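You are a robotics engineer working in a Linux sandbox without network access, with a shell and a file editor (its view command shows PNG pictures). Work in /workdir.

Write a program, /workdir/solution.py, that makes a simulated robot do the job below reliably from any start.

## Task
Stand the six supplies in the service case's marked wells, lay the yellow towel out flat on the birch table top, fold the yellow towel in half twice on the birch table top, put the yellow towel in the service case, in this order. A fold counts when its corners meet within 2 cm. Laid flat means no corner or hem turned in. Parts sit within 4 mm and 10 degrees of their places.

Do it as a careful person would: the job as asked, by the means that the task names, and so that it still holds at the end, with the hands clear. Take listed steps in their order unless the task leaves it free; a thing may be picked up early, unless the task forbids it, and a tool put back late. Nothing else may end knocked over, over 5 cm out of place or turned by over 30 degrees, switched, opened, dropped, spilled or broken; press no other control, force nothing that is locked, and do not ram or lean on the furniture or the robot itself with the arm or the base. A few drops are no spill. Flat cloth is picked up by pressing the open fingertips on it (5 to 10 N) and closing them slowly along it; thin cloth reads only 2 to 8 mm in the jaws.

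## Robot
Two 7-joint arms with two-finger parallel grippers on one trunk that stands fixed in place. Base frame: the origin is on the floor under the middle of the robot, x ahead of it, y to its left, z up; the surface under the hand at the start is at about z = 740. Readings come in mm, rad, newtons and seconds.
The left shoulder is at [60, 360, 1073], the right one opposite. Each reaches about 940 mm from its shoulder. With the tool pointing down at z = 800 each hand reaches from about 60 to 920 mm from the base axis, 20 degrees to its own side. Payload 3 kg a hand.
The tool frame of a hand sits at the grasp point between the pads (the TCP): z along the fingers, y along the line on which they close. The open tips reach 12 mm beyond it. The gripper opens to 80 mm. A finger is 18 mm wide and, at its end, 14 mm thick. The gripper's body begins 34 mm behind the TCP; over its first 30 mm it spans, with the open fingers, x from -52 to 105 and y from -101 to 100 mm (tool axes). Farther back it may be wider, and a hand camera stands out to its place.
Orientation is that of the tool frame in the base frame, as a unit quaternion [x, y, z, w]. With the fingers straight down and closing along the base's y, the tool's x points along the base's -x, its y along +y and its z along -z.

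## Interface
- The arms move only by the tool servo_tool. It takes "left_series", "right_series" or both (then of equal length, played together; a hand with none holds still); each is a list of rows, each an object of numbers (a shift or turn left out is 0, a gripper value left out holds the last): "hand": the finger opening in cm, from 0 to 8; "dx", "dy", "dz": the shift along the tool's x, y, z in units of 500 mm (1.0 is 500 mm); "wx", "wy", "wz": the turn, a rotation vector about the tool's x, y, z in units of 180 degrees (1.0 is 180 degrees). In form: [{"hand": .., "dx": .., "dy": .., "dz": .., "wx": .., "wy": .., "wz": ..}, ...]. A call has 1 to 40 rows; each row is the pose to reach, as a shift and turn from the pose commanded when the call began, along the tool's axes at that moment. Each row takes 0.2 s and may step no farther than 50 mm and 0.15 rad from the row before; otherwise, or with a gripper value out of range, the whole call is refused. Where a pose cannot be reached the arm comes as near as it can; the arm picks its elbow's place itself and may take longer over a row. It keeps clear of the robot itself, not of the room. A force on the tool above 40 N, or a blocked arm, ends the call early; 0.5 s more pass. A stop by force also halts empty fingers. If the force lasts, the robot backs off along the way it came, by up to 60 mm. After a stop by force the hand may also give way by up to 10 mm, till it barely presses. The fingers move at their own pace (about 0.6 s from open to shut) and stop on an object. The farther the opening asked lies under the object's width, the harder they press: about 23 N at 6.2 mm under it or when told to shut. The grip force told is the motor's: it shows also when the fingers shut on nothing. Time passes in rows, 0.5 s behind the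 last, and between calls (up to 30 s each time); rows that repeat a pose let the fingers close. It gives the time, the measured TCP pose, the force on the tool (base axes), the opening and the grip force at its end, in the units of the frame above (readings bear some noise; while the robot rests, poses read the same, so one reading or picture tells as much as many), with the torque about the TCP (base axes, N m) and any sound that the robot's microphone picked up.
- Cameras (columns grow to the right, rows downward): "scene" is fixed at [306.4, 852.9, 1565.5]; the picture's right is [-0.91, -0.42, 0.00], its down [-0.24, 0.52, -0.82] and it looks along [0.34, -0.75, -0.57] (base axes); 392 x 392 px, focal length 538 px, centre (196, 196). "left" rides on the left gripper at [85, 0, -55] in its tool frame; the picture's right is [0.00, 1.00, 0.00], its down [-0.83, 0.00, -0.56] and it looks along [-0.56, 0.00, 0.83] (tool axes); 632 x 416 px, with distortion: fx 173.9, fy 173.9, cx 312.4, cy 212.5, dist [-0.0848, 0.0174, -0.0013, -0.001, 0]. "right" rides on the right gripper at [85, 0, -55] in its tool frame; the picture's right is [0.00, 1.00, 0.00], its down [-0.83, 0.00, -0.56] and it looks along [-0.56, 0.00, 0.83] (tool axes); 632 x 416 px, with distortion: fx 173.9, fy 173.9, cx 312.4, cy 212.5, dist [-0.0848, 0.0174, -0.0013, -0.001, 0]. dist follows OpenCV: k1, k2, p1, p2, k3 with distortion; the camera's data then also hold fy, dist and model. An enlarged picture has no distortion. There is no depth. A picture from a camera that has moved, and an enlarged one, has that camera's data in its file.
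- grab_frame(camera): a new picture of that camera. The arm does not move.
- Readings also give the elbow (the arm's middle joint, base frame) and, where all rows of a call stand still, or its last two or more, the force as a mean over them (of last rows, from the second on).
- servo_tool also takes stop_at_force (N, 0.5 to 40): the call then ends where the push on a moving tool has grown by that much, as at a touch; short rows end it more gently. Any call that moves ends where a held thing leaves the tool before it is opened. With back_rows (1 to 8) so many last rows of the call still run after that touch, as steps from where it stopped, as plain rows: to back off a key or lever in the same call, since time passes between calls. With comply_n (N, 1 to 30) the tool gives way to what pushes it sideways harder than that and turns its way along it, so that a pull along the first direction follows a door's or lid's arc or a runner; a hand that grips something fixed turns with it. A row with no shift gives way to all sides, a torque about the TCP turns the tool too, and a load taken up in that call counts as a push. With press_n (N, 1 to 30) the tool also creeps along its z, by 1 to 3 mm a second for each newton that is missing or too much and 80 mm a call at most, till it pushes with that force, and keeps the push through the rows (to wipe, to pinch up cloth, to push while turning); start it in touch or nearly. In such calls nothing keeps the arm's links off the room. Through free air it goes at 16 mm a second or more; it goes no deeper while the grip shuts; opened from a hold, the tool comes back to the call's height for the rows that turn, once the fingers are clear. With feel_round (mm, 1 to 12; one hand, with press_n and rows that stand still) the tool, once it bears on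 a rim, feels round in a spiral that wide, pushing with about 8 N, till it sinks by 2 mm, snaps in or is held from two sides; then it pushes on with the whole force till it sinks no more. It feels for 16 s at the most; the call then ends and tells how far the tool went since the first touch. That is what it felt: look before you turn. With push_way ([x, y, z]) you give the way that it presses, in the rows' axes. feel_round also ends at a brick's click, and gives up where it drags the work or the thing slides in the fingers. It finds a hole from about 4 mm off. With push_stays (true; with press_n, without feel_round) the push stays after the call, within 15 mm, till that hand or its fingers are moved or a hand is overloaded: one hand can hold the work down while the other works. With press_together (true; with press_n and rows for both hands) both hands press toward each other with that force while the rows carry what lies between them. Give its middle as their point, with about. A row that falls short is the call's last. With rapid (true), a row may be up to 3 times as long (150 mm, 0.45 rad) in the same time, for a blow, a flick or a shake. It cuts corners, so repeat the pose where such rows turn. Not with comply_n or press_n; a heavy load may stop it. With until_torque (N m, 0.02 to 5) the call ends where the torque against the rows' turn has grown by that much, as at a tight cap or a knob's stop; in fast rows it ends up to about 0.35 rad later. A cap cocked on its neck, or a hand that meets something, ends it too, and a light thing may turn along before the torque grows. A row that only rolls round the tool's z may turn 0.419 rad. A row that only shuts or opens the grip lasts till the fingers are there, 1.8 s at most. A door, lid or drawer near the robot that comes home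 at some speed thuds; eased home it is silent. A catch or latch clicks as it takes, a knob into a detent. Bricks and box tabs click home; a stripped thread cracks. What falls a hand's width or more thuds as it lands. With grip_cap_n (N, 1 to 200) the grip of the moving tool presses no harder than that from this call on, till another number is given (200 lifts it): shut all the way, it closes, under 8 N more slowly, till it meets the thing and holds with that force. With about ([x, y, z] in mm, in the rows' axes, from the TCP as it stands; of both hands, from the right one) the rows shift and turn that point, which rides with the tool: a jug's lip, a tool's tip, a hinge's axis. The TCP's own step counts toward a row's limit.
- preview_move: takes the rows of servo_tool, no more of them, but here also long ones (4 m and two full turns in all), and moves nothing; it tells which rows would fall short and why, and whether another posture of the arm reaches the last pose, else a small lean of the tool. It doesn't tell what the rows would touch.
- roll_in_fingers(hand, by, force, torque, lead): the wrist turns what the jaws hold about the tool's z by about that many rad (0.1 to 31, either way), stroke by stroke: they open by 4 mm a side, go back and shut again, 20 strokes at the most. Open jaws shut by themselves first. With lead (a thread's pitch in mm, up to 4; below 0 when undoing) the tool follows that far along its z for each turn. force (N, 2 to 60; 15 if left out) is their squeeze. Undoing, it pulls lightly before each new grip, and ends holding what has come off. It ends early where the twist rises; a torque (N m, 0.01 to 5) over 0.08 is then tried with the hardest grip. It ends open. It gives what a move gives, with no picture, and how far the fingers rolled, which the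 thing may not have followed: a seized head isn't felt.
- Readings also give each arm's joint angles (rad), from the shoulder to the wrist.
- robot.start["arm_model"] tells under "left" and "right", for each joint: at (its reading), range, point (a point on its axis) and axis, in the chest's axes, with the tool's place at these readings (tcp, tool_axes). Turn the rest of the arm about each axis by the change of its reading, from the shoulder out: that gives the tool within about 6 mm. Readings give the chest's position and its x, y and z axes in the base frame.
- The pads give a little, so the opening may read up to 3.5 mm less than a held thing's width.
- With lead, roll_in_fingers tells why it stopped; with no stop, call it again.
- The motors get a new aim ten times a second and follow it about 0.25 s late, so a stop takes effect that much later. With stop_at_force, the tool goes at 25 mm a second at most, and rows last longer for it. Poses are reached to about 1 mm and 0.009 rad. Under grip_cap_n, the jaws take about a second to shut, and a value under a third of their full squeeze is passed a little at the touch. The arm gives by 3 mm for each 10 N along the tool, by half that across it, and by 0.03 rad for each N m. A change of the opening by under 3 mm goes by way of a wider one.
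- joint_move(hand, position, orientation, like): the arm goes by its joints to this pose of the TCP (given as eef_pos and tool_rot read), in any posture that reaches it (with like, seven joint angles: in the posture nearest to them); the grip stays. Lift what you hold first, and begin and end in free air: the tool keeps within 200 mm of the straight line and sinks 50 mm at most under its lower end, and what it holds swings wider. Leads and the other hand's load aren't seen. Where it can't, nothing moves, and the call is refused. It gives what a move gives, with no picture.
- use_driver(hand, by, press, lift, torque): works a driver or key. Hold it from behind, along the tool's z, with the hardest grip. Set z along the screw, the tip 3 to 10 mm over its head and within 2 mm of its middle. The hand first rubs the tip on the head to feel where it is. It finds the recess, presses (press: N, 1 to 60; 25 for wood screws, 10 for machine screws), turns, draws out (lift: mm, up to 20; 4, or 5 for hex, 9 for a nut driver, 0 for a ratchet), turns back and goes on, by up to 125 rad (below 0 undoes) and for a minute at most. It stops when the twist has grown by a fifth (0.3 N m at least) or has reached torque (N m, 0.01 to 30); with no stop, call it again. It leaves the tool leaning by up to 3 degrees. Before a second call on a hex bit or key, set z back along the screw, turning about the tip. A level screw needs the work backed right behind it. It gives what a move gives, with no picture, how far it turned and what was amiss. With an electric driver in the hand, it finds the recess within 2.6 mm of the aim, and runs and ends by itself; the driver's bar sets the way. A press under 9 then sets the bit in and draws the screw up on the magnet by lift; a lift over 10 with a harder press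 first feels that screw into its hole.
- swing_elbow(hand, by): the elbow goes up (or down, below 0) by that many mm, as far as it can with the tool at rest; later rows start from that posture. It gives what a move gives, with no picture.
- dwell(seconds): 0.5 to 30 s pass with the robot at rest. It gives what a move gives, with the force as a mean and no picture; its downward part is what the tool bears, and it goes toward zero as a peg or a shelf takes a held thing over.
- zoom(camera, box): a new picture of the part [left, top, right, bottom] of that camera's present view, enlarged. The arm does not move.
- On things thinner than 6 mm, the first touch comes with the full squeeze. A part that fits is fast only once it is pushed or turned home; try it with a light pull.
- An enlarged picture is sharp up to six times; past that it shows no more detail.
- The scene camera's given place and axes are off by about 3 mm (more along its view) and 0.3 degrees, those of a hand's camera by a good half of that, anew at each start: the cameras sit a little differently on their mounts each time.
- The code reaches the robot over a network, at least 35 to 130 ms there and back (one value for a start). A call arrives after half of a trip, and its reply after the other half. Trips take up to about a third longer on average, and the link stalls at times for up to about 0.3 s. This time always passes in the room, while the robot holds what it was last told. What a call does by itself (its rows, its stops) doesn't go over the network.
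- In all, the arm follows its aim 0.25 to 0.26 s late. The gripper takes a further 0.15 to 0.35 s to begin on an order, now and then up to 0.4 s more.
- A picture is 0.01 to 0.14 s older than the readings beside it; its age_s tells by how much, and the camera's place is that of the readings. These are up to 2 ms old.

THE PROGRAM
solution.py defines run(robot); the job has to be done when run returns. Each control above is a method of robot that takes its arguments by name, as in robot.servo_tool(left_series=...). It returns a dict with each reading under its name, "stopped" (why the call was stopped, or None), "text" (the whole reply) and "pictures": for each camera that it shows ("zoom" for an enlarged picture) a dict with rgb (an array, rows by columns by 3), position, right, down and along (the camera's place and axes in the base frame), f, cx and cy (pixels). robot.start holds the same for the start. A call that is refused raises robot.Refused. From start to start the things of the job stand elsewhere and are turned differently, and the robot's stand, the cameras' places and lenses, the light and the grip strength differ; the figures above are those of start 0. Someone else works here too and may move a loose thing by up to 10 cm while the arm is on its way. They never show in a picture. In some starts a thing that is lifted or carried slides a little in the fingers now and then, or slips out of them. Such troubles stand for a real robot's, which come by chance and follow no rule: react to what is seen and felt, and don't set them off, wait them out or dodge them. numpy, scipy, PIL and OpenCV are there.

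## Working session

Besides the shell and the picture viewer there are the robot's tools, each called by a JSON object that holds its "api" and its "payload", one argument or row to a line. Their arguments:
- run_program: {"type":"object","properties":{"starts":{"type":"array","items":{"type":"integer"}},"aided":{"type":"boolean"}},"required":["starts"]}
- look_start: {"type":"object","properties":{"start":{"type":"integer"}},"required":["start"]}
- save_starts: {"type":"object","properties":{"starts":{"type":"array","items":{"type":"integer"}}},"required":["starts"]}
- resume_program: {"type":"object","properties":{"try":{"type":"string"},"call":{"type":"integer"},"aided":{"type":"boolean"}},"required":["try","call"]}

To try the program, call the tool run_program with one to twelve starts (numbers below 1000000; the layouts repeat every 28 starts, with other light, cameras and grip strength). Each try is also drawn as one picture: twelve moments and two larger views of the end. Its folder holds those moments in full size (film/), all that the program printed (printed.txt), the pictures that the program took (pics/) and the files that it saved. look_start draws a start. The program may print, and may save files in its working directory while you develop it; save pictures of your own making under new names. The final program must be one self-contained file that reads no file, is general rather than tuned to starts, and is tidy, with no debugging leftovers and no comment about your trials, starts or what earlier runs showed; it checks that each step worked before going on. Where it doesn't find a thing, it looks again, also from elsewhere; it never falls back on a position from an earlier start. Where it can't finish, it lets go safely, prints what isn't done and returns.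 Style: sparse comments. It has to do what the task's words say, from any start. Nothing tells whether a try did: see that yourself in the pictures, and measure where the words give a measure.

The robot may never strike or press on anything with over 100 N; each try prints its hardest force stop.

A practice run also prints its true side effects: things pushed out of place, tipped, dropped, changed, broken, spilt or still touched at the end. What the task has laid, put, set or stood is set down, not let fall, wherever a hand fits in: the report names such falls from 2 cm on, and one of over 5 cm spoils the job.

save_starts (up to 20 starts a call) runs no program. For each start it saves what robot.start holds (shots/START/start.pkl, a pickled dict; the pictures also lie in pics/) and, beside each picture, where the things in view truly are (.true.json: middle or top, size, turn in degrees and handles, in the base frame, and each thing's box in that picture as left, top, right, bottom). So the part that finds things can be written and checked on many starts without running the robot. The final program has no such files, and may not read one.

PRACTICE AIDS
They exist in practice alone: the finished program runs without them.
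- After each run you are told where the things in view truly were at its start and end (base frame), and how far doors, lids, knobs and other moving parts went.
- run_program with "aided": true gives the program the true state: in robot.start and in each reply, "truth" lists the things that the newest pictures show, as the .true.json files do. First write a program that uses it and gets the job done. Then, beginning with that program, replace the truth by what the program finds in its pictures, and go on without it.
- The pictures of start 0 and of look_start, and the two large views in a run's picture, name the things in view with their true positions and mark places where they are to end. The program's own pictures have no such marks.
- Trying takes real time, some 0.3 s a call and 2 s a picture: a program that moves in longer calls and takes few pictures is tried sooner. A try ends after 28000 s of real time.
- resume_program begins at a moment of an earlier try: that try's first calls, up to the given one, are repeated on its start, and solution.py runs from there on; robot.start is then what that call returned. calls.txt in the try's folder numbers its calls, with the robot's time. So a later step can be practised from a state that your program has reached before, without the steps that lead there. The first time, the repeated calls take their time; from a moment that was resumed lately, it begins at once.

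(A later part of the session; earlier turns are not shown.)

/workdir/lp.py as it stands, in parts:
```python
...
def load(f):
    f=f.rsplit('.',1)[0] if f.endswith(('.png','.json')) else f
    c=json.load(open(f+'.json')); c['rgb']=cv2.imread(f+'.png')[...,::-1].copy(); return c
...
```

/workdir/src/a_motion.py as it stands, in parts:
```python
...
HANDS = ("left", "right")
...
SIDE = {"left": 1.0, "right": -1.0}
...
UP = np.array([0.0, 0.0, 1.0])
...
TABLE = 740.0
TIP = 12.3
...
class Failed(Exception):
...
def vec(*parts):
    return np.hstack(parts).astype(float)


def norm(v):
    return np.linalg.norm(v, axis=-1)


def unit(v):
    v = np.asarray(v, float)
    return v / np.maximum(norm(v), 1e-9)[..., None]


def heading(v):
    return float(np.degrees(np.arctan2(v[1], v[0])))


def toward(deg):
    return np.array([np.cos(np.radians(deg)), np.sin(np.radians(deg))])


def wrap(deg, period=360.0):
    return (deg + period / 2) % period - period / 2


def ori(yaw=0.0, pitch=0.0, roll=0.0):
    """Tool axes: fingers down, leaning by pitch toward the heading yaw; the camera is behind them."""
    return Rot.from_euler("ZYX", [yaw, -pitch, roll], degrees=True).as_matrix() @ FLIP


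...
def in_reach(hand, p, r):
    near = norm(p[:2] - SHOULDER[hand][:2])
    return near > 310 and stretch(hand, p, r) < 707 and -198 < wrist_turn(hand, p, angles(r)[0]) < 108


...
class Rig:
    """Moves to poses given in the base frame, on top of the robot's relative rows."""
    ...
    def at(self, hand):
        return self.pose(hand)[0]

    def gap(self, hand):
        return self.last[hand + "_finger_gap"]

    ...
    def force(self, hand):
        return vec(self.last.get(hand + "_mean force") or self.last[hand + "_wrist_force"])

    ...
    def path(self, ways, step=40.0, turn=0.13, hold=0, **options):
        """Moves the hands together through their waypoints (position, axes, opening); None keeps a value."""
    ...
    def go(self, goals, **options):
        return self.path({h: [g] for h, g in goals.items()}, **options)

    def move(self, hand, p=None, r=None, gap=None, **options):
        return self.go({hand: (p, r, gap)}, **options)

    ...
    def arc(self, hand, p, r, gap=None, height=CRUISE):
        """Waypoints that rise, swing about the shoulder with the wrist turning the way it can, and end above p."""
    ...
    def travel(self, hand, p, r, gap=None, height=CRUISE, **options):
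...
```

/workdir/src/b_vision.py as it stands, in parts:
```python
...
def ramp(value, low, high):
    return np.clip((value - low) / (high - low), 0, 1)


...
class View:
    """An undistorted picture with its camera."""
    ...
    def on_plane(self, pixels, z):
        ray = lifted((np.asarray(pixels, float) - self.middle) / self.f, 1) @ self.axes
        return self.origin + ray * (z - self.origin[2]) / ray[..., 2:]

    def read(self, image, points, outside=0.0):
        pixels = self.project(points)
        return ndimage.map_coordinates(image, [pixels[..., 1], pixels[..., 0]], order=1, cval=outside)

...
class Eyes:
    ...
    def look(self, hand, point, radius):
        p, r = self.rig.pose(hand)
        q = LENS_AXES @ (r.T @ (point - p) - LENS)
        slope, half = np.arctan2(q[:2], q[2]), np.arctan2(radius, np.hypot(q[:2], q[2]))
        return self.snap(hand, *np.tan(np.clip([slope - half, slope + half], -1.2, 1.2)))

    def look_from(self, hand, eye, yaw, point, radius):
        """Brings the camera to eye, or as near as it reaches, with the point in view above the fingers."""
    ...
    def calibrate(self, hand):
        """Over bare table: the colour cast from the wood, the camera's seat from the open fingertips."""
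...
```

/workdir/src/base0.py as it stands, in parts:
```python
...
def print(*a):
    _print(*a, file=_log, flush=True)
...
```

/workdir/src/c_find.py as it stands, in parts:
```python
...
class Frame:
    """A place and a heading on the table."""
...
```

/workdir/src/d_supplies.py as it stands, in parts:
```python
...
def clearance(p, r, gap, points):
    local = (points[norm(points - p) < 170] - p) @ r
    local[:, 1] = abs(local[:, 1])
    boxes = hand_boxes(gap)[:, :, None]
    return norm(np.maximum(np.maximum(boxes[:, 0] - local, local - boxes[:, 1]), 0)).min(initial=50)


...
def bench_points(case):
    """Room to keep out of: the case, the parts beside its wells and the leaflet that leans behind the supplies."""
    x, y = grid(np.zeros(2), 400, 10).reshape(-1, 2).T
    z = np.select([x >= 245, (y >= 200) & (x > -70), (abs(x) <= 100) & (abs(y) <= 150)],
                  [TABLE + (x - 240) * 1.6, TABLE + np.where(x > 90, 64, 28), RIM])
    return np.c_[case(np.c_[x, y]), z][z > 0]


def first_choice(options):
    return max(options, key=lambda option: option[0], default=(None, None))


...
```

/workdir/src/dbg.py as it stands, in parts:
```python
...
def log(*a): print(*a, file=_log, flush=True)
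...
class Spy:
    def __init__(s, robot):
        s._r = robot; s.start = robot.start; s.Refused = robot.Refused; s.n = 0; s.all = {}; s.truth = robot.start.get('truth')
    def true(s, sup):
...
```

```bash
cd /workdir && cat src/e0.py src/e5.py src/e6.py src/e7.py; cat last.sh sl.sh mont.py lp.py; ls runs | tail -30
```

```text
def pinch(g, h, xy, R, gap=56, f=6, z=757, cap=6):
    g.path({h: [([xy[0], xy[1], 800], R, gap), ([xy[0], xy[1], z], R, gap)]}, grip_cap_n=200)
    for i in range(4):
        g.move(h, gap=g.gap(h) if i else None, hold=3, press_n=f); log(' press', brief(g, h)); t = g.last['time_s']
        s = g.move(h, gap=0, press_n=f, grip_cap_n=cap); log(' shut', round(g.last['time_s'] - t, 1), brief(g, h))
        if not s: break
    g.move(h, gap=0, grip_cap_n=200); log(' hard', brief(g, h))
def top(g, x=560, y=-190):
    g.move('right', [x, y, 1000], ori(0, -30), 80); log(tws(g))
    g.robot.zoom(camera='right', box=[202, 110, 422, 270])
def bar(g, c, a, w, z, lean, roll=0, gap=None):
    lean = lean if isinstance(lean, dict) else {h: lean for h in HANDS}
    return {h: (vec(vec(c) + SIDE[h] * w * toward(a), z), ori(a + (180 if h == 'left' else 0), lean[h], roll * SIDE[h]), gap) for h in HANDS}
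def seq(g, L, **kw):
    g.path({h: [b[h] for b in L] for h in HANDS}, **kw); log(tws(g))
def both(g, gap=None, **kw):
    gap = gap if isinstance(gap, dict) else {h: gap for h in HANDS}
    s = g.go({h: (None, None, gap[h]) for h in HANDS}, **kw)
    for h in HANDS: log('  ', h, gap[h], brief(g, h))
    log(tws(g)); return s
def bar2(c, w, z, lean, tilt=0, gap=None, a=90):
    T = Rot.from_rotvec(-np.radians(tilt) * vec(toward(a), 0)).as_matrix()
    return {h: (vec(vec(c) + SIDE[h] * w * toward(a), z), T @ ori(a + (180 if h == 'left' else 0), lean), gap) for h in HANDS}
def run(robot):
    robot = Spy(robot)
    g = Rig(robot)
    K = own(g)[:, :2]
    u = unit(K[0] - K[3] + K[1] - K[2]); v = np.array([-u[1], u[0]])
    S = {'left': (K[3] + K[0]) / 2 - 16 * v, 'right': (K[2] + K[1] + 4 * u) / 2 + 16 * v}
    a = heading(S['left'] - S['right']); w = norm(S['left'] - S['right']) / 2; c = (S['left'] + S['right']) / 2
    seq(g, [bar(g, c, a, w, 900, 0, 0, 48)])
    for h in HANDS: pinch(g, h, S[h], g.aim[h][1], 48); log(tws(g))
    seq(g, [bar(g, c, a, w, 950, 0), bar(g, [495, -100], 90, w, 950, 0), bar(g, [495, 0], 90, w, 930, 0)], step=15, hold=4)
    seq(g, [bar(g, [495, 0], 90, w, 900, 0), bar(g, [405, 0], 90, w, 865, 0)], step=10)
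    seq(g, [bar(g, [320, 0], 90, w, 760, 0, 18)], step=10)
    seq(g, [bar(g, [320, 0], 90, w, 760, 0, 18, 30)], hold=1)
    seq(g, [bar(g, [315, 0], 90, w, 810, 0, 0, 30), bar(g, [400, 0], 90, w, 900, 0, 0, 30)], step=15)
    g.move('left', [450, 300, 950], ori(-150))
    top(g, 450, 0)
    K = own(g)[:, :2]
    A, B = (K[0] + K[3]) / 2, (K[1] + K[2]) / 2; a = heading(A - B) - 90; m = (A + B) / 2
    c = m - 77 * toward(a); w = 63
    L = {'left': 0, 'right': 18}
    b = bar(g, c, a, w, 830, L, 0, 54)
    g.go({'right': b['right']}); g.go({'left': b['left']})
    for h in HANDS: pinch(g, h, b[h][0], b[h][1], 54, 10, 759, 200); log(tws(g))
    for h in HANDS: robot.zoom(camera=h, box=[162, 140, 462, 340])
    seq(g, [bar(g, c, a, w, 925, 9)], step=15, hold=3)
    for h in HANDS: log(brief(g, h))
    robot.zoom(camera='scene', box=[0, 0, 392, 392])
    seq(g, [bar(g, [400, 110], 0, w, 920, 9)], step=15, turn=0.08, hold=4)
    seq(g, [bar(g, [400, 110], 0, w, 900, 9), bar(g, [400, 20], 0, w, 865, 9)], step=10)
    seq(g, [bar(g, [400, -70], 0, w, 763, 9, 18)], step=10)
    seq(g, [bar(g, [400, -70], 0, w, 763, 9, 18, 30)], hold=1)
    seq(g, [bar(g, [400, -75], 0, w, 810, 9, 0, 30), bar(g, [400, -75], 0, w, 900, 9, 0, 30)], step=15)
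    g.move('left', [520, 250, 950], ori(-150))
    top(g, 450, 0)
def run(robot):
    robot = Spy(robot)
    g = Rig(robot)
    K = own(g)[:, :2]
    A, B = (K[0] + K[3]) / 2, (K[1] + K[2]) / 2; a = heading(A - B) - 90; m = (A + B) / 2 - [0, 3]
    c = m - CC * toward(a); w = WW
    b = bar(g, c, a, w, 830, L, 0, 80)
    g.go({'right': b['right']}); g.go({'left': b['left']})
    seq(g, [bar(g, c, a, w, 759, L, 0, 80)])
    both(g, hold=5, press_n=F)
    for G in STAGES:
        both(g, G, press_n=F)
    for h in HANDS: robot.zoom(camera=h, box=[202, 180, 422, 325])
    seq(g, [bar(g, c, a, w - 1, 800, 7)], step=15, hold=3)
    seq(g, [bar(g, c, a, w - 1, 915, 7)], step=15, hold=3)
    for h in HANDS: log(brief(g, h))
cd /workdir; date; d=$(ls -d runs/* | tail -1); echo $d; cut -c1-${2:-260} $d/log.txt; python3 mont.py v/a.png ${1:-2} ${3:-632} ${4:-416} $(ls $d/pics/*.png | grep -v /000_)
# compact supplies log
for d in "$@"; do echo; echo "== $d"; grep -v "mark\|see .* False\|calib\|changed by as much as was asked;" $d/log.txt | cut -c1-${W:-130} | awk '{k=($1=="inhand"||$1=="hover"||$1=="ring"||$1=="shut"||$1=="down"); printf "%s%s", (k?" |":"\n"), ($1=="inhand"? $2" "$3" "$4" t"$6 : $1=="shut"? "": $1=="down"? "dn "$2$3$4$5$6 : $0)}'; done
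import sys,cv2,numpy as np
def mont(files,out,cols=2,w=632,h=416,label=True):
    ims=[]
    for f in files:
        im=cv2.imread(f) if isinstance(f,str) else f
        s=min(w/im.shape[1],h/im.shape[0]); im=cv2.resize(im,None,fx=s,fy=s,interpolation=cv2.INTER_AREA if s<1 else cv2.INTER_CUBIC)
        o=np.zeros((h,w,3),np.uint8); o[:im.shape[0],:im.shape[1]]=im[:h,:w]
        if label and isinstance(f,str): cv2.putText(o,f.split('/')[-1][:-4],(3,13),0,.45,(0,255,0),1)
        ims.append(o)
    while len(ims)%cols: ims.append(np.zeros((h,w,3),np.uint8))
    cv2.imwrite(out,np.vstack([np.hstack(ims[i:i+cols]) for i in range(0,len(ims),cols)]))
if __name__=='__main__':
    mont(sys.argv[5:],sys.argv[1],int(sys.argv[2]),int(sys.argv[3]),int(sys.argv[4]))
import json,cv2,numpy as np
def load(f):
    f=f.rsplit('.',1)[0] if f.endswith(('.png','.json')) else f
    c=json.load(open(f+'.json')); c['rgb']=cv2.imread(f+'.png')[...,::-1].copy(); return c
def project(c,P):
    Q=(np.asarray(P,float)-c['position'])@np.array([c['right'],c['down'],c['along']]).T
    x,y=Q[...,0]/Q[...,2],Q[...,1]/Q[...,2]
    if c.get('dist') is not None:
        k1,k2,p1,p2,k3=c['dist']; r=x*x+y*y; k=1+r*(k1+r*(k2+r*k3))
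        x,y=x*k+2*p1*x*y+p2*(r+2*x*x),y*k+p1*(r+2*y*y)+2*p2*x*y
    return np.stack([x*c['f']+c['cx'],y*c.get('fy',c['f'])+c['cy']],-1)
030_start2
031_start2
032_start2
033_start2
034_start2
035_start0
035_start1
035_start14
035_start15
035_start3
035_start4
035_start7
035_start8
036_start3
037_start3
038_start1
039_start10
039_start2
039_start3
039_start4
039_start5
039_start6
040_start3
040_start4
041_start0
041_start1
041_start10
041_start3
041_start5
041_start7
```

View /workdir/start0/pics/000_scene.png

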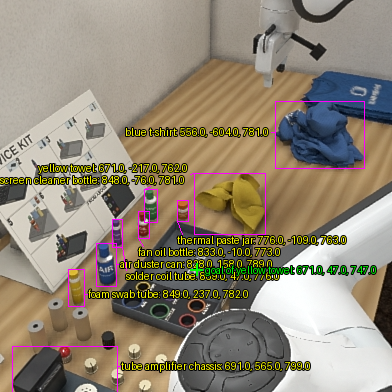

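```bash
cd /workdir && for d in runs/00[2-9]* runs/01[0-2]*; do echo $d $(ls $d/pics | grep png | grep -v '^000' | tr '\n' ' '); done; ls src; cat runs/011_start2/log.txt | cut -c1-200 | tail -20
```

```text
runs/002_start2 002_left.png 003_zoom.png 004_right.png 005_zoom.png 006_zoom.png 007_zoom.png 015_left.png 016_zoom.png 017_right.png
runs/003_start2 014_zoom.png 016_zoom.png 020_left.png 021_zoom.png 022_right.png 025_scene.png
runs/004_start2 034_zoom.png 052_left.png 053_scene.png
runs/005_start2 035_zoom.png 059_left.png 060_scene.png 066_zoom.png 071_zoom.png
runs/006_start2 036_zoom.png 057_left.png 064_zoom.png 069_zoom.png
runs/007_start2 036_zoom.png
runs/008_start2 043_zoom.png 046_zoom.png 048_zoom.png 055_zoom.png 058_zoom.png 060_zoom.png 067_zoom.png 070_zoom.png 072_zoom.png
runs/009_start2 054_left.png 060_zoom.png 065_zoom.png
runs/010_start2 069_zoom.png 079_zoom.png 084_zoom.png 093_zoom.png 097_zoom.png 099_zoom.png
runs/011_start2 103_zoom.png 105_zoom.png 109_zoom.png 123_zoom.png 125_zoom.png 128_zoom.png
runs/012_start2 134_zoom.png 142_zoom.png 152_zoom.png 161_zoom.png 169_zoom.png 178_zoom.png 187_zoom.png 196_zoom.png 204_zoom.png 210_zoom.png
a_motion.py
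b_vision.py
base0.py
c_find.py
d_supplies.py
dbg.py
e0.py
e1.py
e10.py
e2.py
e3.py
e4.py
e5.py
e6.py
e7.py
e8.py
e9.py
t=169.3 p=[546.5, -282.8, 755.3] F=[-0.13 -0.1   0.02] gap=9.3 gf=0.1 
t=173.3 p=[621.4, -345.4, 755.2] F=[-0.2  0.6  0.5] gap=9.3 gf=0.1  own=[[604, -28, 741], [621, -342, 741], [325, -362, 754], [293, -64, 741]] open=0.94 top=756.0 
own=[[604, -28, 741], [616, -338, 755], [325, -362, 754], [293, -64, 741]] open=0.94 top=756.0 
t=179.9 p=[370.5, -308.1, 755.1] F=[ 0.34  0.15 -0.16] gap=9.3 gf=0.1 
t=182.7 p=[330.7, -355.9, 755.5] F=[0.4 0.9 0.6] gap=9.3 gf=0.1  own=[[604, -28, 741], [617, -338, 755], [315, -366, 742], [293, -64, 741]] open=0.96 top=755.0 
own=[[604, -28, 741], [617, -338, 755], [316, -365, 748], [293, -64, 741]] open=0.96 top=755.0 
own=[[604, -28, 741], [617, -338, 755], [316, -365, 748], [293, -64, 741]] open=0.96 top=755.0 
```

```bash
cd /workdir && cat shots/2/pics/000_scene.true.json | python3 -c "
import json,sys
d=json.load(sys.stdin)
for t in (d if isinstance(d,list) else d.get('things',d)):
    if 'towel' in str(t): print(t)
"; ls runs/011_start2; ls runs/011_start2/*.py 2>/dev/null
```

```text
{'name': 'yellow towel', 'centre': [572.0, -133.0, 759.0], 'corners': [[466.0, -158.0, 741.0], [604.0, -211.0, 757.0], [688.0, -130.0, 744.0], [514.0, -4.0, 741.0]], 'top_z': 802.0, 'own_corners': [[688.0, -130.0, 744.0], [641.0, -169.0, 741.0], [538.0, -218.0, 741.0], [514.0, -4.0, 741.0]], 'lies_open': 0.29, 'box': [195, 178, 301, 289]}
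calls.txt
film
film.png
log.txt
pics
printed.txt
solution.py
runs/011_start2/solution.py
```

```bash
cd /workdir && python3 mont.py v/a.png 3 500 330 runs/002_start2/pics/005_zoom.png runs/002_start2/pics/006_zoom.png runs/004_start2/pics/034_zoom.png runs/005_start2/pics/035_zoom.png runs/005_start2/pics/066_zoom.png runs/006_start2/pics/064_zoom.png runs/009_start2/pics/065_zoom.png runs/010_start2/pics/084_zoom.png runs/010_start2/pics/099_zoom.png; sed -n '/^def run/,$p' runs/004_start2/solution.py; sed -n '/^def run/,$p' runs/009_start2/solution.py;  sed -n '/^def run/,$p' runs/010_start2/solution.py
```

```text
def run(robot):
    g = Rig(robot)
    h = 'right'
    for cap in (7, 4, 2):
        pinch(g, h, [400, -200], ori(), cap=cap)
        g.move(h, [400, -200, 800])
    g.move(h, [400, -200, 900])
    k = own(g)[2]
    pinch(g, h, k[:2] + [-8, 16], ori(60))
    r = g.move(h, [k[0], k[1], 800], step=20)
    r = g.move(h, [430, -250, 800], ori(30), step=20); print(tws(r))
    g.zoom('scene', [160, 170, 380, 390])
    k = own(g)[3]; c = np.array(thing(r, 'yellow towel')['centre'])
    d = (c - k)[:2]; d /= np.linalg.norm(d)
    g.move('left', [k[0], k[1], 950], ori(-60))
    pinch(g, 'left', k[:2] + 18 * d, ori(-60))
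    g.move('left', [k[0], k[1], 800], step=20)
    r = g.go({'left': ([430, -50, 1100], ori(-90), None), 'right': ([430, -290, 1100], ori(90), None)}, step=30); print(brief(r, 'left'), brief(r, 'right'), tws(r))
    for w in (255, 265, 275, 285, 295):
        r = g.move('right', [430, -50 - w, 1100], hold=3); print(w, brief(r, 'right'), tws(r))
        if abs(r['right_mean force'][1]) > 3: break
    g.frame('left'); g.frame('scene')
def run(robot):
    g = Rig(robot)
    g.move('right', [380, -300, 800], step=20, gap=0, grip_cap_n=200); g.move('right', [380, -280, 780], step=20)
    k = own(g)[3]; c = np.array(thing(g.last, 'yellow towel')['centre'])
    d = unit((c - k)[:2])
    g.move('left', [k[0], k[1], 950], ori(-90))
    for dd in (34, 38, 42):
        k = own(g)[3]
        pinch(g, 'left', k[:2] + dd * d, ori(heading(d)), gap=56, f=7)
        if g.gap('left') > 1: break
    else: return
    g.move('left', [k[0], k[1] - 25, 800], step=20)
    g.go({'left': ([430, -70, 1100], ori(-50), None), 'right': ([430, -310, 1100], ori(50), None)}, step=30); log(brief(g, 'left'), brief(g, 'right')); log(tws(g))
    for w in (245, 250, 255, 260, 265, 270, 275, 280, 285, 290, 295):
        g.move('right', [430, -70 - w, 1100], hold=3); log(w, brief(g, 'right'))
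        if abs(g.force('right')[1]) > 3: break
    w -= 10; log(tws(g))
    robot.grab_frame(camera='left')
    def both(x, z, **kw):
        g.go({'left': ([x, -70, z], None, None), 'right': ([x, -70 - w, z], None, None)}, **kw); log(tws(g))
    both(660, 1070, step=20)
    both(620, 1010, step=20)
    both(340, 770, step=20)
    both(330, 754, step=10)
    robot.zoom(camera='scene', box=[160, 170, 380, 390])
    g.go({'left': (None, None, 56), 'right': (None, None, 56)})
    both(330, 850, step=20)
    g.go({'left': ([400, 200, 1000], ori(), None), 'right': ([540, -200, 1000], ori(0, -30), 80)}); log(tws(g))
    robot.zoom(camera='right', box=[172, 100, 452, 320])
def run(robot):
    robot = Spy(robot)
    g = Rig(robot); log(brief(g, 'left'), brief(g, 'right'))
    g.go({h: (g.aim[h][0] + 100 * UP, None, None) for h in HANDS}, step=20); log(brief(g, 'left'), brief(g, 'right'))
    g.go({h: (g.aim[h][0] + 100 * UP, None, None) for h in HANDS}, step=20); log(brief(g, 'left'), brief(g, 'right'))
    g.move('left', [400, 200, 1000], ori())
    top(g)
    g.wait(15); log(tws(g))
    h = 'right'
    for i, gap, dd in ((1, 56, 40), (2, 50, 34)):
        K = own(g); k = K[i][:2]; d = unit(K[(i + 2) % 4][:2] - k)
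        pinch(g, h, k + dd * d, ori(wrap(heading(d), 180)), gap)
        g.shift(h, [0, 0, 30], step=10); log(brief(g, h), tws(g))
        g.robot.zoom(camera=h, box=[182, 170, 442, 340])
        g.move(h, vec(k + (dd - 10) * d, 756), step=10)
        g.move(h, gap=gap + 4, hold=1); log(brief(g, h), tws(g))
        g.shift(h, [0, 0, 30], step=10)
        g.robot.zoom(camera=h, box=[182, 170, 442, 340])
    top(g)
```

View /workdir/v/a.png

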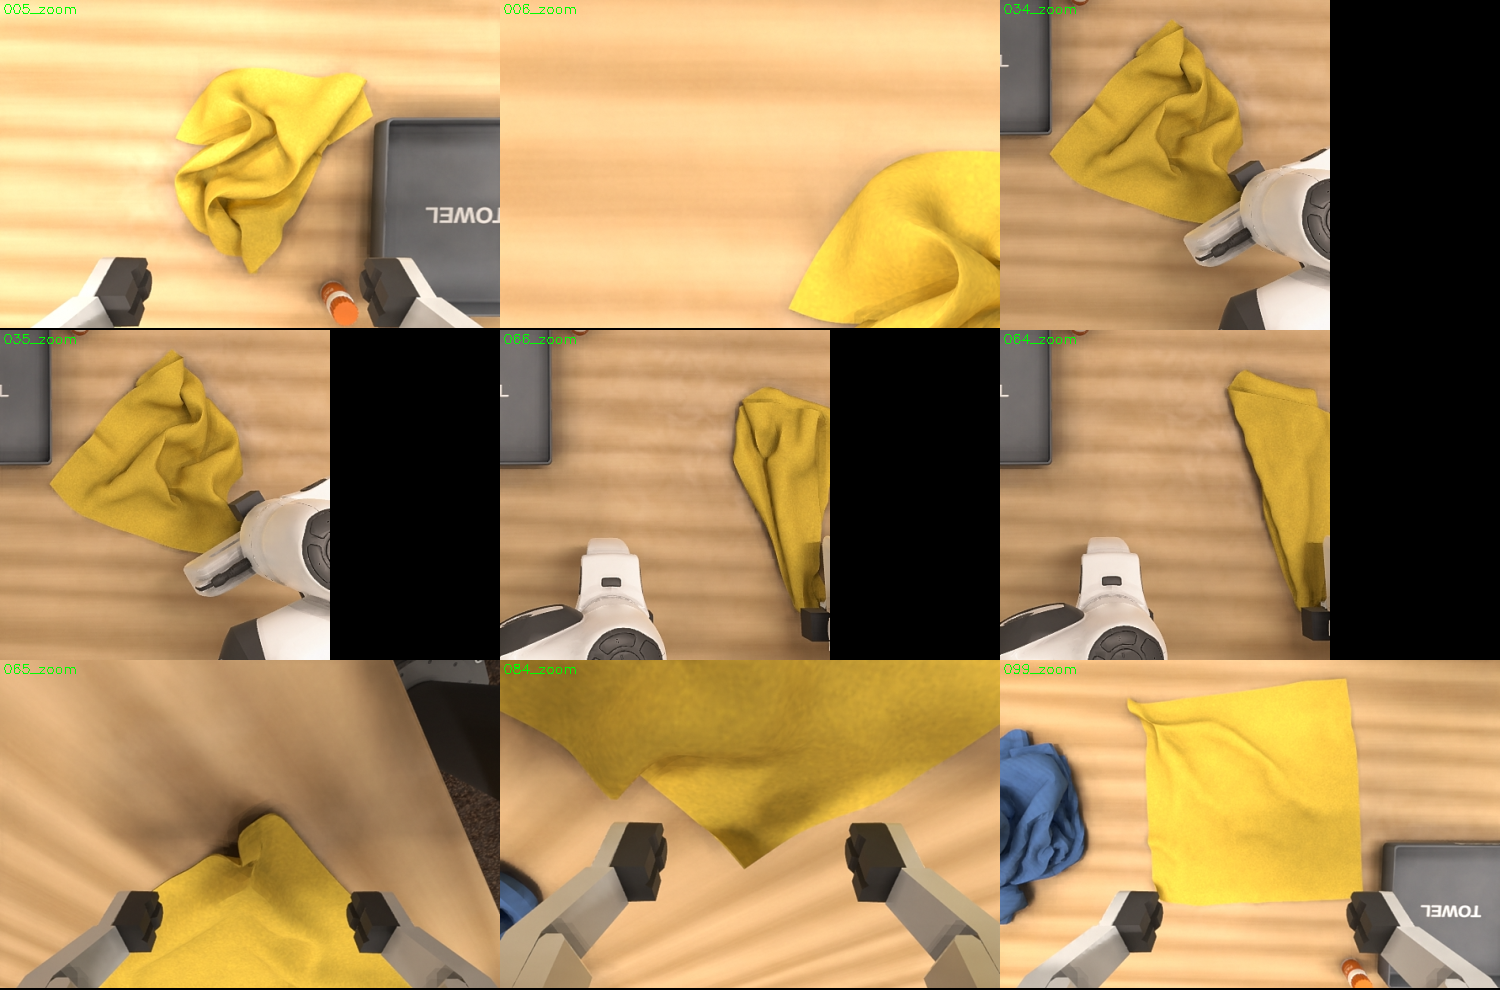

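```bash
cd /workdir && sed -n '/^def run/,$p' runs/011_start2/solution.py; cat runs/010_start2/log.txt | cut -c1-190 | grep -v "press\|shut\|hard"; sed -n '/^def run/,$p' runs/012_start2/solution.py | head -30; python3 mont.py v/a.png 3 500 330 runs/011_start2/pics/1*_zoom.png
```

```text
def run(robot):
    robot = Spy(robot)
    g = Rig(robot)
    h = 'right'
    K = own(g)
    peek(g, h, K[1] + [-10, 0, -10], 60, 25, 200, 40)
    peek(g, h, K[1] + [-10, 0, -10], 0, -20, 200, 40)
    g.move(h, [450, -300, 950])
    peek(g, h, K[2] + [15, 15, -10], 100, -20, 200, 40)
    for i in (1, 2):
        K = own(g); k = K[i][:2]; d = unit(K[(i + 2) % 4][:2] - k)
        g.move(h, vec(k + 70 * d, 800), ori(wrap(heading(d), 180)), 10)
        g.move(h, vec(k + 70 * d, 755.5), hold=2); log(brief(g, h))
        g.move(h, vec(k - (30 if i == 1 else -8) * d, 755), step=6); log(brief(g, h), tws(g))
        g.shift(h, [10, 0, 30]); g.shift(h, [80, 0, 50]); log(tws(g))
    peek(g, h, K[1] + [-10, 0, -10], 0, -20, 200, 40)
    peek(g, h, K[2] + [15, 15, -10], 100, -20, 200, 40)
    top(g)
t=89.8 p=[329.4, -69.4, 754.5] F=[-0.13  0.08  0.22] gap=56.0 gf=0.0  t=89.8 p=[328.7, -320.0, 755.4] F=[ 0.09  0.02 -0.06] gap=56.3 gf=0.1 
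   [1] right hand out of reach, approached as far as the arm can: row 2 (row 2: the arm would meet the robot's body; short by 4.0 mm and 0.0 rad)
t=91.0 p=[328.6, -69.2, 794.6] F=[ 0.4  0.4 -0.5] gap=56.0 gf=0.1  t=91.0 p=[330.5, -320.6, 791.8] F=[ 0.9  0.4 -0.7] gap=56.3 gf=0.0 
   [2] right hand out of reach, approached as far as the arm can: row 1 (row 1: joint 4 at its end (1 is at the shoulder); short by 18.0 mm and 0.0 rad)
t=91.8 p=[329.1, -69.1, 814.3] F=[ 0.9  0.1 -0.2] gap=56.0 gf=0.0  t=91.8 p=[330.6, -320.2, 793.6] F=[-1.   0.1  0.2] gap=56.3 gf=0.1 
   [4] right hand out of reach, approached as far as the arm can: row 1 (row 1: the arm would meet the robot's body; short by 38.0 mm and 0.122 rad)
own=[[588, -13, 741], [594, -315, 760], [317, -336, 754], [306, -41, 741]] open=0.91 top=760.0 
own=[[588, -13, 741], [594, -315, 760], [317, -336, 754], [306, -41, 741]] open=0.91 top=760.0 
t=121.4 p=[565.3, -286.7, 781.3] F=[0.1 0.5 0.5] gap=1.8 gf=39.9  own=[[607, -33, 741], [587, -325, 757], [335, -354, 745], [303, -43, 741]] open=0.88 top=782.0 
t=128.5 p=[571.6, -294.7, 754.5] F=[-0.13 -0.01  0.65] gap=60.1 gf=0.0  own=[[607, -30, 741], [592, -322, 761], [335, -355, 745], [302, -47, 741]] open=0.92 top=761.0 
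t=143.7 p=[355.9, -325.9, 782.6] F=[-0.3 -0.3  0.7] gap=2.4 gf=7.7  own=[[606, -29, 741], [599, -327, 761], [327, -340, 785], [294, -61, 741]] open=0.9 top=785.0 
t=146.8 p=[351.3, -337.1, 756.8] F=[-0.01  0.    0.05] gap=54.0 gf=0.1  own=[[604, -28, 741], [599, -327, 761], [325, -362, 754], [293, -64, 741]] open=0.92 top=761.0 
own=[[604, -28, 741], [599, -327, 761], [325, -362, 754], [293, -64, 741]] open=0.92 top=761.0 
def run(robot):
    robot = Spy(robot)
    g = Rig(robot)
    h = 'right'
    # edge, place along, mode, gap, outer face offset / depth, roll, force
    for e, t, mode, gap, off, roll, f in ((0, .3, 'x', 40, 3, 0, 6), (0, .55, 'x', 50, -8, 0, 6), (0, .8, 'x', 40, -8, 0, 6), (1, .15, 'x', 40, 3, 2, 5), (1, .4, 'x', 60, 5, 0, 6), (1, .65, 'x', 32, -6, 0, 10),
                                       (3, .3, 'p', 30, 10, 0, 6), (3, .55, 'p', 40, 10, 0, 6), (2, .8, 'p', 46, 12, 0, 6)):
        K = own(g)[:, :2]; a, b = K[e], K[(e + 1) % 4]; m = a + t * (b - a); u = unit(b - a); n = np.array([-u[1], u[0]])
        if n @ (K.mean(0) - m) < 0: n = -n
        if mode == 'x':
            yaw = wrap(heading(u) + 10, 180) - 10; R = ori(yaw); s = np.sign(R[:2, 1] @ n); R = ori(yaw, 0, s * roll); p = m + (gap / 2 - off) * n
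        else:
            R = ori(wrap(heading(n) + 10, 180) - 10); p = m + off * n
        log(mode, gap, off, roll)
        pinch(g, h, p, R, gap, f)
        g.shift(h, vec(5 * n, 25), step=10); log(brief(g, h))
        g.robot.zoom(camera=h, box=[212, 200, 412, 330])
        g.move(h, vec(p, 756), step=10)
        g.move(h, gap=gap + 4, hold=1)
        g.shift(h, [0, 0, 30]); log(tws(g))
    g.move('right', [540, -190, 1020], ori(0, -30), 80); log(tws(g))
    g.robot.zoom(camera='right', box=[172, 100, 452, 320])
```

View /workdir/v/a.png

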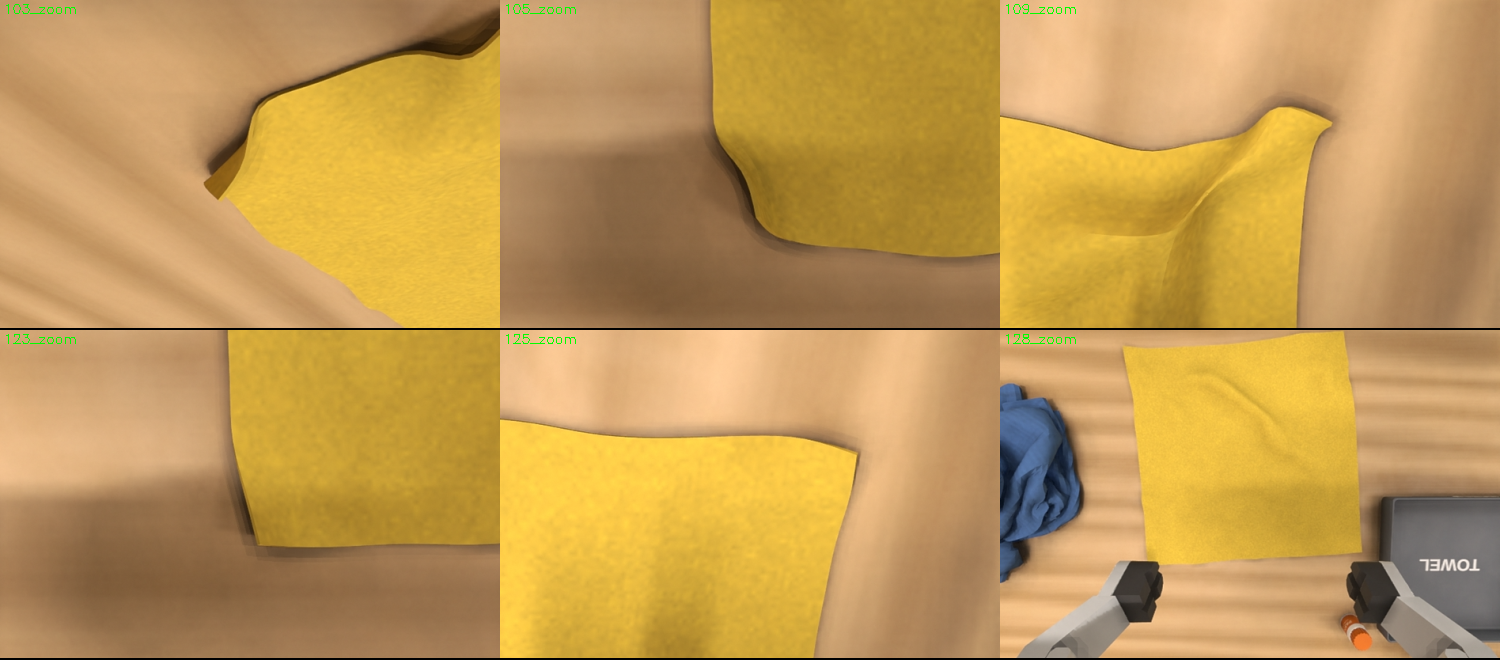

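```bash
cd /workdir && cat > src/e_outline.py <<'EOF'
TOWEL = 313.0
Hold = namedtuple("Hold", "index tip inward worth")


class Outline:
    """The rim of the largest yellow patch as it lies on the table: counter-clockwise, a point each millimetre."""

    def __init__(self, view, z=TABLE + 2):
        yellow = np.uint8(view.tint[..., 1] - view.tint[..., 0] > 0.55)
        rims = cv2.findContours(yellow, cv2.RETR_EXTERNAL, cv2.CHAIN_APPROX_NONE)[0]
        pixels = max(rims, key=cv2.contourArea, default=np.zeros((1, 1, 2)))[:, 0]
        self.whole = pixels.min() > 0 and (pixels.max(0) + 1 < yellow.shape[::-1]).all()
        rim = view.on_plane(ndimage.gaussian_filter1d(np.float32(pixels), 0.8, 0, mode="wrap"), z)[:, :2]
        run = np.cumsum(norm(rim - np.roll(rim, 1, 0)))
        self.points = np.column_stack([np.interp(np.arange(max(run[-1], 1)), run, c) for c in rim.T])
        self.area = cv2.contourArea(np.float32(self.points))
        self.middle = (self.points.min(0) + self.points.max(0)) / 2
        self.radius = abs(self.points - self.middle).max()

    def __getitem__(self, index):
        return self.points[index % len(self.points)]

    def between(self, first, last):
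        return (first + np.arange((last - first) % len(self.points))) % len(self.points)

    def bend(self, span):
        """The rim's turn at each point in degrees, between chords of that length."""
        p = self.points @ [1, 1j]
        return np.degrees(np.angle((np.roll(p, -span) - p) * np.conj(p - np.roll(p, span))))

    def hold(self, index, worth):
        along = unit(unit(self[index + 35] - self[index]) + unit(self[index] - self[index - 35]))
        return Hold(index % len(self.points), self[index], vec(-along[1], along[0]), worth)

    def corners(self):
        """Points that jut out; a true corner is sharp and keeps its right angle, where a fold is rounded."""
        fine, middle, wide = (self.bend(span) for span in (4, 12, 35))
        peaks = np.flatnonzero((middle > 35) & (middle == ndimage.maximum_filter1d(middle, 25, mode="wrap")))
        sharp = ndimage.maximum_filter1d(fine, 5, mode="wrap")
        worth = ramp(sharp, 25, 65) * ramp(abs(middle - 90), 50, 15) * ramp(abs(wide - 92), 60, 18)
        return [self.hold(k, worth[k]) for k in peaks]

    def pairs(self):
        """Two holds that seem to share a hem, with their worth."""
        corners, notch = self.corners(), np.maximum(-self.bend(8) - 25, 0)
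        pairs = list(itertools.permutations(corners, 2))
        for corner in corners:
            pairs += [(corner, self.hold(corner.index + 220, 0)), (self.hold(corner.index - 220, 0), corner)]
        for a, b in pairs:
            hem = self.between(a.index, b.index)
            if norm(a.tip - b.tip) > 90 and len(hem) < 420:
                passed = sum(c.worth for c in corners if c.index in hem[20:-20])
                yield a.worth + b.worth - passed - notch[hem].max() / 120 - abs(len(hem) - 280) / 300, a, b

    def quad(self):
        """The four rim points that lie farthest out toward the corners of the tightest box."""
        centre, _, turn = cv2.minAreaRect(np.float32(self.points))
        return [int(np.argmax((self.points - centre) @ toward(turn + 45 + 90 * k))) for k in range(4)]


EOF
cat > src/f_towel.py <<'EOF'
CLOTH = TABLE + TIP + 1.7


def bar(centre, z, half, yaw, turn=0.0, tilt=0.0, gap=None):
    """Poses of both hands on a line that is turned from the y axis; yaw is how far each heads toward the other."""
    lean = Rot.from_rotvec(-np.radians(tilt) * vec(toward(turn + 90), 0)).as_matrix()
    return {h: (vec(centre + SIDE[h] * half * toward(turn + 90), z), lean @ ori(turn - SIDE[h] * yaw), gap) for h in HANDS}


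class Towel:
    def __init__(self, rig, eyes, case):
        self.rig, self.eyes, self.case = rig, eyes, case
        self.zone = vec(510, case(0, -345)[1])
        self.where = case(-30, -330)
        self.tried = []

    def overview(self):
        for spot in [self.where, self.zone] + [self.case(p) for p in ((-230, -100), (0, -60), (120, -330), (-230, 200))]:
            for _ in range(3):
                hand = "left" if spot[1] > 100 else "right"
                eye = vec(max(spot[0], 380), spot[1], TABLE + 400)
                outline = Outline(self.eyes.look_from(hand, eye, 0, vec(spot, TABLE), 280))
                if outline.area < 6000:
                    break
                moved, spot = norm(outline.middle - spot), outline.middle
                if outline.whole and moved + outline.radius < 220:
                    self.where = spot
                    outline = Outline(self.eyes.look(hand, vec(spot, TABLE), outline.radius + 15))
                    note(self.rig, outline)
                    return outline
        raise Failed("the towel was not found")

    def both(self, *poses, **options):
        return self.rig.path({h: [pose[h] for pose in poses] for h in HANDS}, **options)

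    def grips(self, hand):
        return 0.7 < self.rig.gap(hand) < 25

    def pinch(self, hand, place, r, opening):
        rig = self.rig
        rig.path({hand: [(vec(place, CLOTH + 50), r, opening), (vec(place, CLOTH + 7), r, opening)]}, step=25)
        if norm(rig.at(hand)[:2] - place) > 8:
            return False
        for _ in range(3):
            rig.move(hand, gap=opening, hold=4, press_n=6)
            if not rig.move(hand, gap=0, press_n=6):
                break
        log(' pinch', hand, rig.at(hand).round(), rig.gap(hand))
        return self.grips(hand)

    def corner_pose(self, hand, hold):
        """Where and how a hand can pinch behind a point of the rim, or None."""
        for depth, swing in itertools.product((36, 50), (0, 20, -20, 40, -40)):
            p, r = vec(hold.tip + depth * hold.inward, CLOTH), ori(heading(hold.inward) + swing)
            if in_reach(hand, p, r) and clearance(p, r, 56, bench_points(self.case)) > 4:
                return p[:2], r
        return None

    def choose(self, outline):
        """A hold for each hand, and whether their hem is the near (-1) or the far one (1)."""
        options = []
        for worth, a, b in outline.pairs():
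            for way, holds in ((-1, {"left": a, "right": b}), (1, {"left": b, "right": a})):
                turn = abs(wrap(heading(holds["left"].tip - holds["right"].tip) - 90))
                stale = sum(norm(hold.tip - tip) < 20 for hold in (a, b) for tip in self.tried)
                if turn < 95:
                    options.append((worth - turn / 250 - 0.05 * way - 0.4 * stale, holds, way))
        for worth, holds, way in sorted(options, key=lambda option: -option[0]):
            if all(self.corner_pose(h, holds[h]) for h in HANDS):
                log('pair', round(worth, 2), way, [(holds[h].tip.round().tolist(), round(holds[h].worth, 2), off(self.rig, holds[h].tip)) for h in HANDS])
                return holds, way
        raise Failed("the towel lies out of reach")

    def take_corner(self, hand, hold):
        place, r = self.corner_pose(hand, hold)
        self.rig.travel(hand, vec(place, CLOTH + 150), r, 80)
        outline = Outline(self.eyes.look(hand, vec(hold.tip, TABLE), 110))
        near = [(c.worth - norm(c.tip - hold.tip) / 70, c) for c in outline.corners() if c.inward @ hold.inward > 0.6]
        rating, seen = first_choice(near)
        if not seen or rating < hold.worth - 1 or not hold.worth:
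            seen = outline.hold(int(norm(outline.points - hold.tip).argmin()), 0)
        log('  seen', seen.tip.round(), round(seen.worth, 2), off(self.rig, seen.tip))
        pose = self.corner_pose(hand, seen)
        return bool(pose) and self.pinch(hand, *pose, 56)

    def release(self, hands, opening):
        rig = self.rig
        rig.go({h: (None, None, opening) for h in hands}, hold=1)
        rig.go({h: (rig.aim[h][0] + 50 * UP, None, None) for h in hands}, step=20)

    def lay(self, holds, way):
        """Lifts the towel by one hem, draws that taut and trails it out over the table."""
        rig = self.rig
        self.tried += [hold.tip for hold in holds.values()]
        if not self.take_corner("right", holds["right"]):
            return self.release(["right"], 56)
        apart = rig.at("right")[:2] - self.corner_pose("left", holds["left"])[0]
        rig.move("right", vec(rig.at("right")[:2] + max(215 - norm(apart), 0) * unit(apart), CLOTH + 25), step=15)
        if not self.take_corner("left", holds["left"]):
            return self.release(HANDS, 56)
        self.tried = []
        line = rig.at("left") - rig.at("right")
        centre, half, turn = (rig.at("left") + rig.at("right"))[:2] / 2, min(norm(line) / 2, 112), wrap(heading(line) - 90)
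        yaw, top = 90 + 45 * way, CLOTH + 320
        rig.go({h: (vec(rig.at(h)[:2], CLOTH + 90), None, None) for h in HANDS}, step=20)
        self.both(*[bar(centre + t * (self.zone - centre), top, half, yaw, (1 - t) * turn) for t in (0, 0.5, 1)], step=30, hold=3)
        self.both(bar(self.zone, top, 150, yaw), step=1.5, stop_at_force=2.5)
        half = norm(rig.at("left") - rig.at("right")) / 2 - 5
        log(' taut', round(2 * half + 10), rig.force('left'), rig.gap('left'), rig.gap('right'))
        places = [vec(x, self.zone[1]) for x in np.arange(330, 790, 10)[::way]]
        start, end = ([p for p in places if all(in_reach(h, *pose[:2]) for h, pose in bar(p, z, half, yaw, 0, tilt).items())
                       and way * (p[0] - self.zone[0]) <= 135] for z, tilt in ((top, -25 * way), (CLOTH, 0)))
        log(' lay', start[0], end[-1])
        self.both(bar(start[0], top, half, yaw, 0, -25 * way), step=20, hold=4)
        self.both(bar(end[-1] - [12 * way, 0], CLOTH + 14, half, yaw), bar(end[-1], CLOTH, half, yaw), step=18)
        rig.go({h: (None, None, None) for h in HANDS}, hold=3, press_n=3)
        rig.go({h: (None, None, 60) for h in HANDS}, press_n=3)
        self.release(HANDS, 60)
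        self.where = end[-1] - [130 * way, 0]

    def spread(self):
        for _ in range(3):
            self.lay(*self.choose(self.overview()))
        self.overview()


EOF
cat >> src/dbg.py <<'EOF'
def towel_truth(g): return g.robot.all['yellow towel']
def own(g): return np.array(towel_truth(g)['own_corners'])
def off(g, p):
    d = norm(own(g)[:, :2] - p[:2]); return f'c{d.argmin()}:{d.min():.0f}'
def tws(g):
    t = towel_truth(g)
    return f"own={[[int(a) for a in k] for k in t['own_corners']]} open={t['lies_open']} top={t['top_z']} ".replace(', ', ',') + str({k: v for k, v in t.items() if k not in ('name', 'centre', 'corners', 'own_corners', 'lies_open', 'top_z', 'box')} or '')
_notes = []
def note(g, o):
    _notes.append((g.robot.n, o.points, towel_truth(g))); pickle.dump(_notes, open('notes.pkl', 'wb'))
    log(f'view[{g.robot.n}] t={g.last["time_s"]} area={o.area / TOWEL ** 2:.3f}', tws(g))
def begin(robot):
    robot = Spy(robot)
    g = Rig(robot); e = Eyes(g)
    g.path({h: g.arc(h, vec(350, 200 * SIDE[h], 850), ori(0, -10), 80) + [(vec(350, 200 * SIDE[h], 850), None, None)] for h in HANDS})
    for h in HANDS: e.calibrate(h)
    return robot, g, e
EOF
sed -i "s/s.all = {}; s.truth/s.all = {t['name']: t for t in robot.start.get('truth') or [] if 'centre' in t}; s.truth/" src/dbg.py
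cat > src/e11.py <<'EOF'
def run(robot):
    robot, g, e = begin(robot)
    T = Towel(g, e, Frame(robot.all['service case']['centre'], 0))
    T.spread()
EOF
cat > mk.sh <<'EOF'
cd /workdir; cat src/a_motion.py src/b_vision.py src/c_find.py src/d_supplies.py src/e_outline.py src/f_towel.py src/dbg.py src/$1.py > solution.py; python3 -c "import ast;ast.parse(open('solution.py').read())"
EOF
sh mk.sh e11; cat > t1.py <<'EOF'
from solution import *
import lp
for f in ['runs/002_start2/pics/005_zoom','runs/010_start2/pics/099_zoom','runs/011_start2/pics/128_zoom']:
    o=Outline(View(lp.load(f),np.zeros(3),np.zeros(2)))
    print(o.area/313**2,o.whole,o.bend(10).mean())
    for c in o.corners(): print(' ',c.index,c.tip.round(),c.inward.round(2),round(c.worth,2),[round(o.bend(s)[c.index]) for s in (4,12,35)])
    print(sorted([(round(w,2),a.index,b.index) for w,a,b in o.pairs()])[::-1][:4], o.quad())
EOF
python3 t1.py
```

```text
0.29416736487552647 True 4.787234042553192
  112 [ 534. -214.] [-0.39  0.92] 1.0 [80, 92, 103]
  347 [ 686. -133.] [-1. -0.] 0.83 [45, 95, 86]
  578 [511.  -2.] [-0.33 -0.94] 0.6 [56, 68, 72]
  619 [474. -10.] [ 0.72 -0.69] 0.89 [62, 78, 69]
[(np.float64(1.77), np.int64(619), np.int64(112)), (np.float64(1.24), np.int64(347), np.int64(578)), (np.float64(0.9), np.int64(347), np.int64(619)), (np.float64(0.89), np.int64(112), np.int64(347))] [580, 8, 214, 352]
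0.9276024256385044 True 2.938775510204082
  309 [ 320. -364.] [0.53 0.85] 0.42 [85, 111, 131]
  612 [ 608. -324.] [-0.78  0.63] 0.06 [26, 54, 61]
  897 [602. -43.] [-0.85 -0.53] 0.0 [40, 41, 51]
  919 [590. -27.] [-0.5  -0.87] 0.92 [65, 78, 71]
  1223 [292. -61.] [ 0.79 -0.61] 0.99 [63, 76, 79]
[(np.float64(1.82), np.int64(919), np.int64(1223)), (np.float64(1.3), np.int64(1223), np.int64(309)), (np.float64(0.79), np.int64(1223), np.int64(218)), (np.float64(0.79), np.int64(1003), np.int64(1223))] [918, 1223, 308, 611]
0.9699326963486758 True 2.8869286287089015
  298 [ 311. -363.] [0.68 0.73] 1.0 [76, 96, 101]
  604 [ 612. -340.] [-0.67  0.74] 0.56 [49, 68, 79]
  923 [601. -26.] [-0.65 -0.76] 0.78 [56, 86, 88]
  1238 [292. -61.] [ 0.8  -0.61] 0.92 [62, 80, 80]
[(np.float64(1.83), np.int64(1238), np.int64(298)), (np.float64(1.59), np.int64(923), np.int64(1238)), (np.float64(1.48), np.int64(298), np.int64(604)), (np.float64(1.21), np.int64(604), np.int64(923))] [923, 1237, 298, 606]
```

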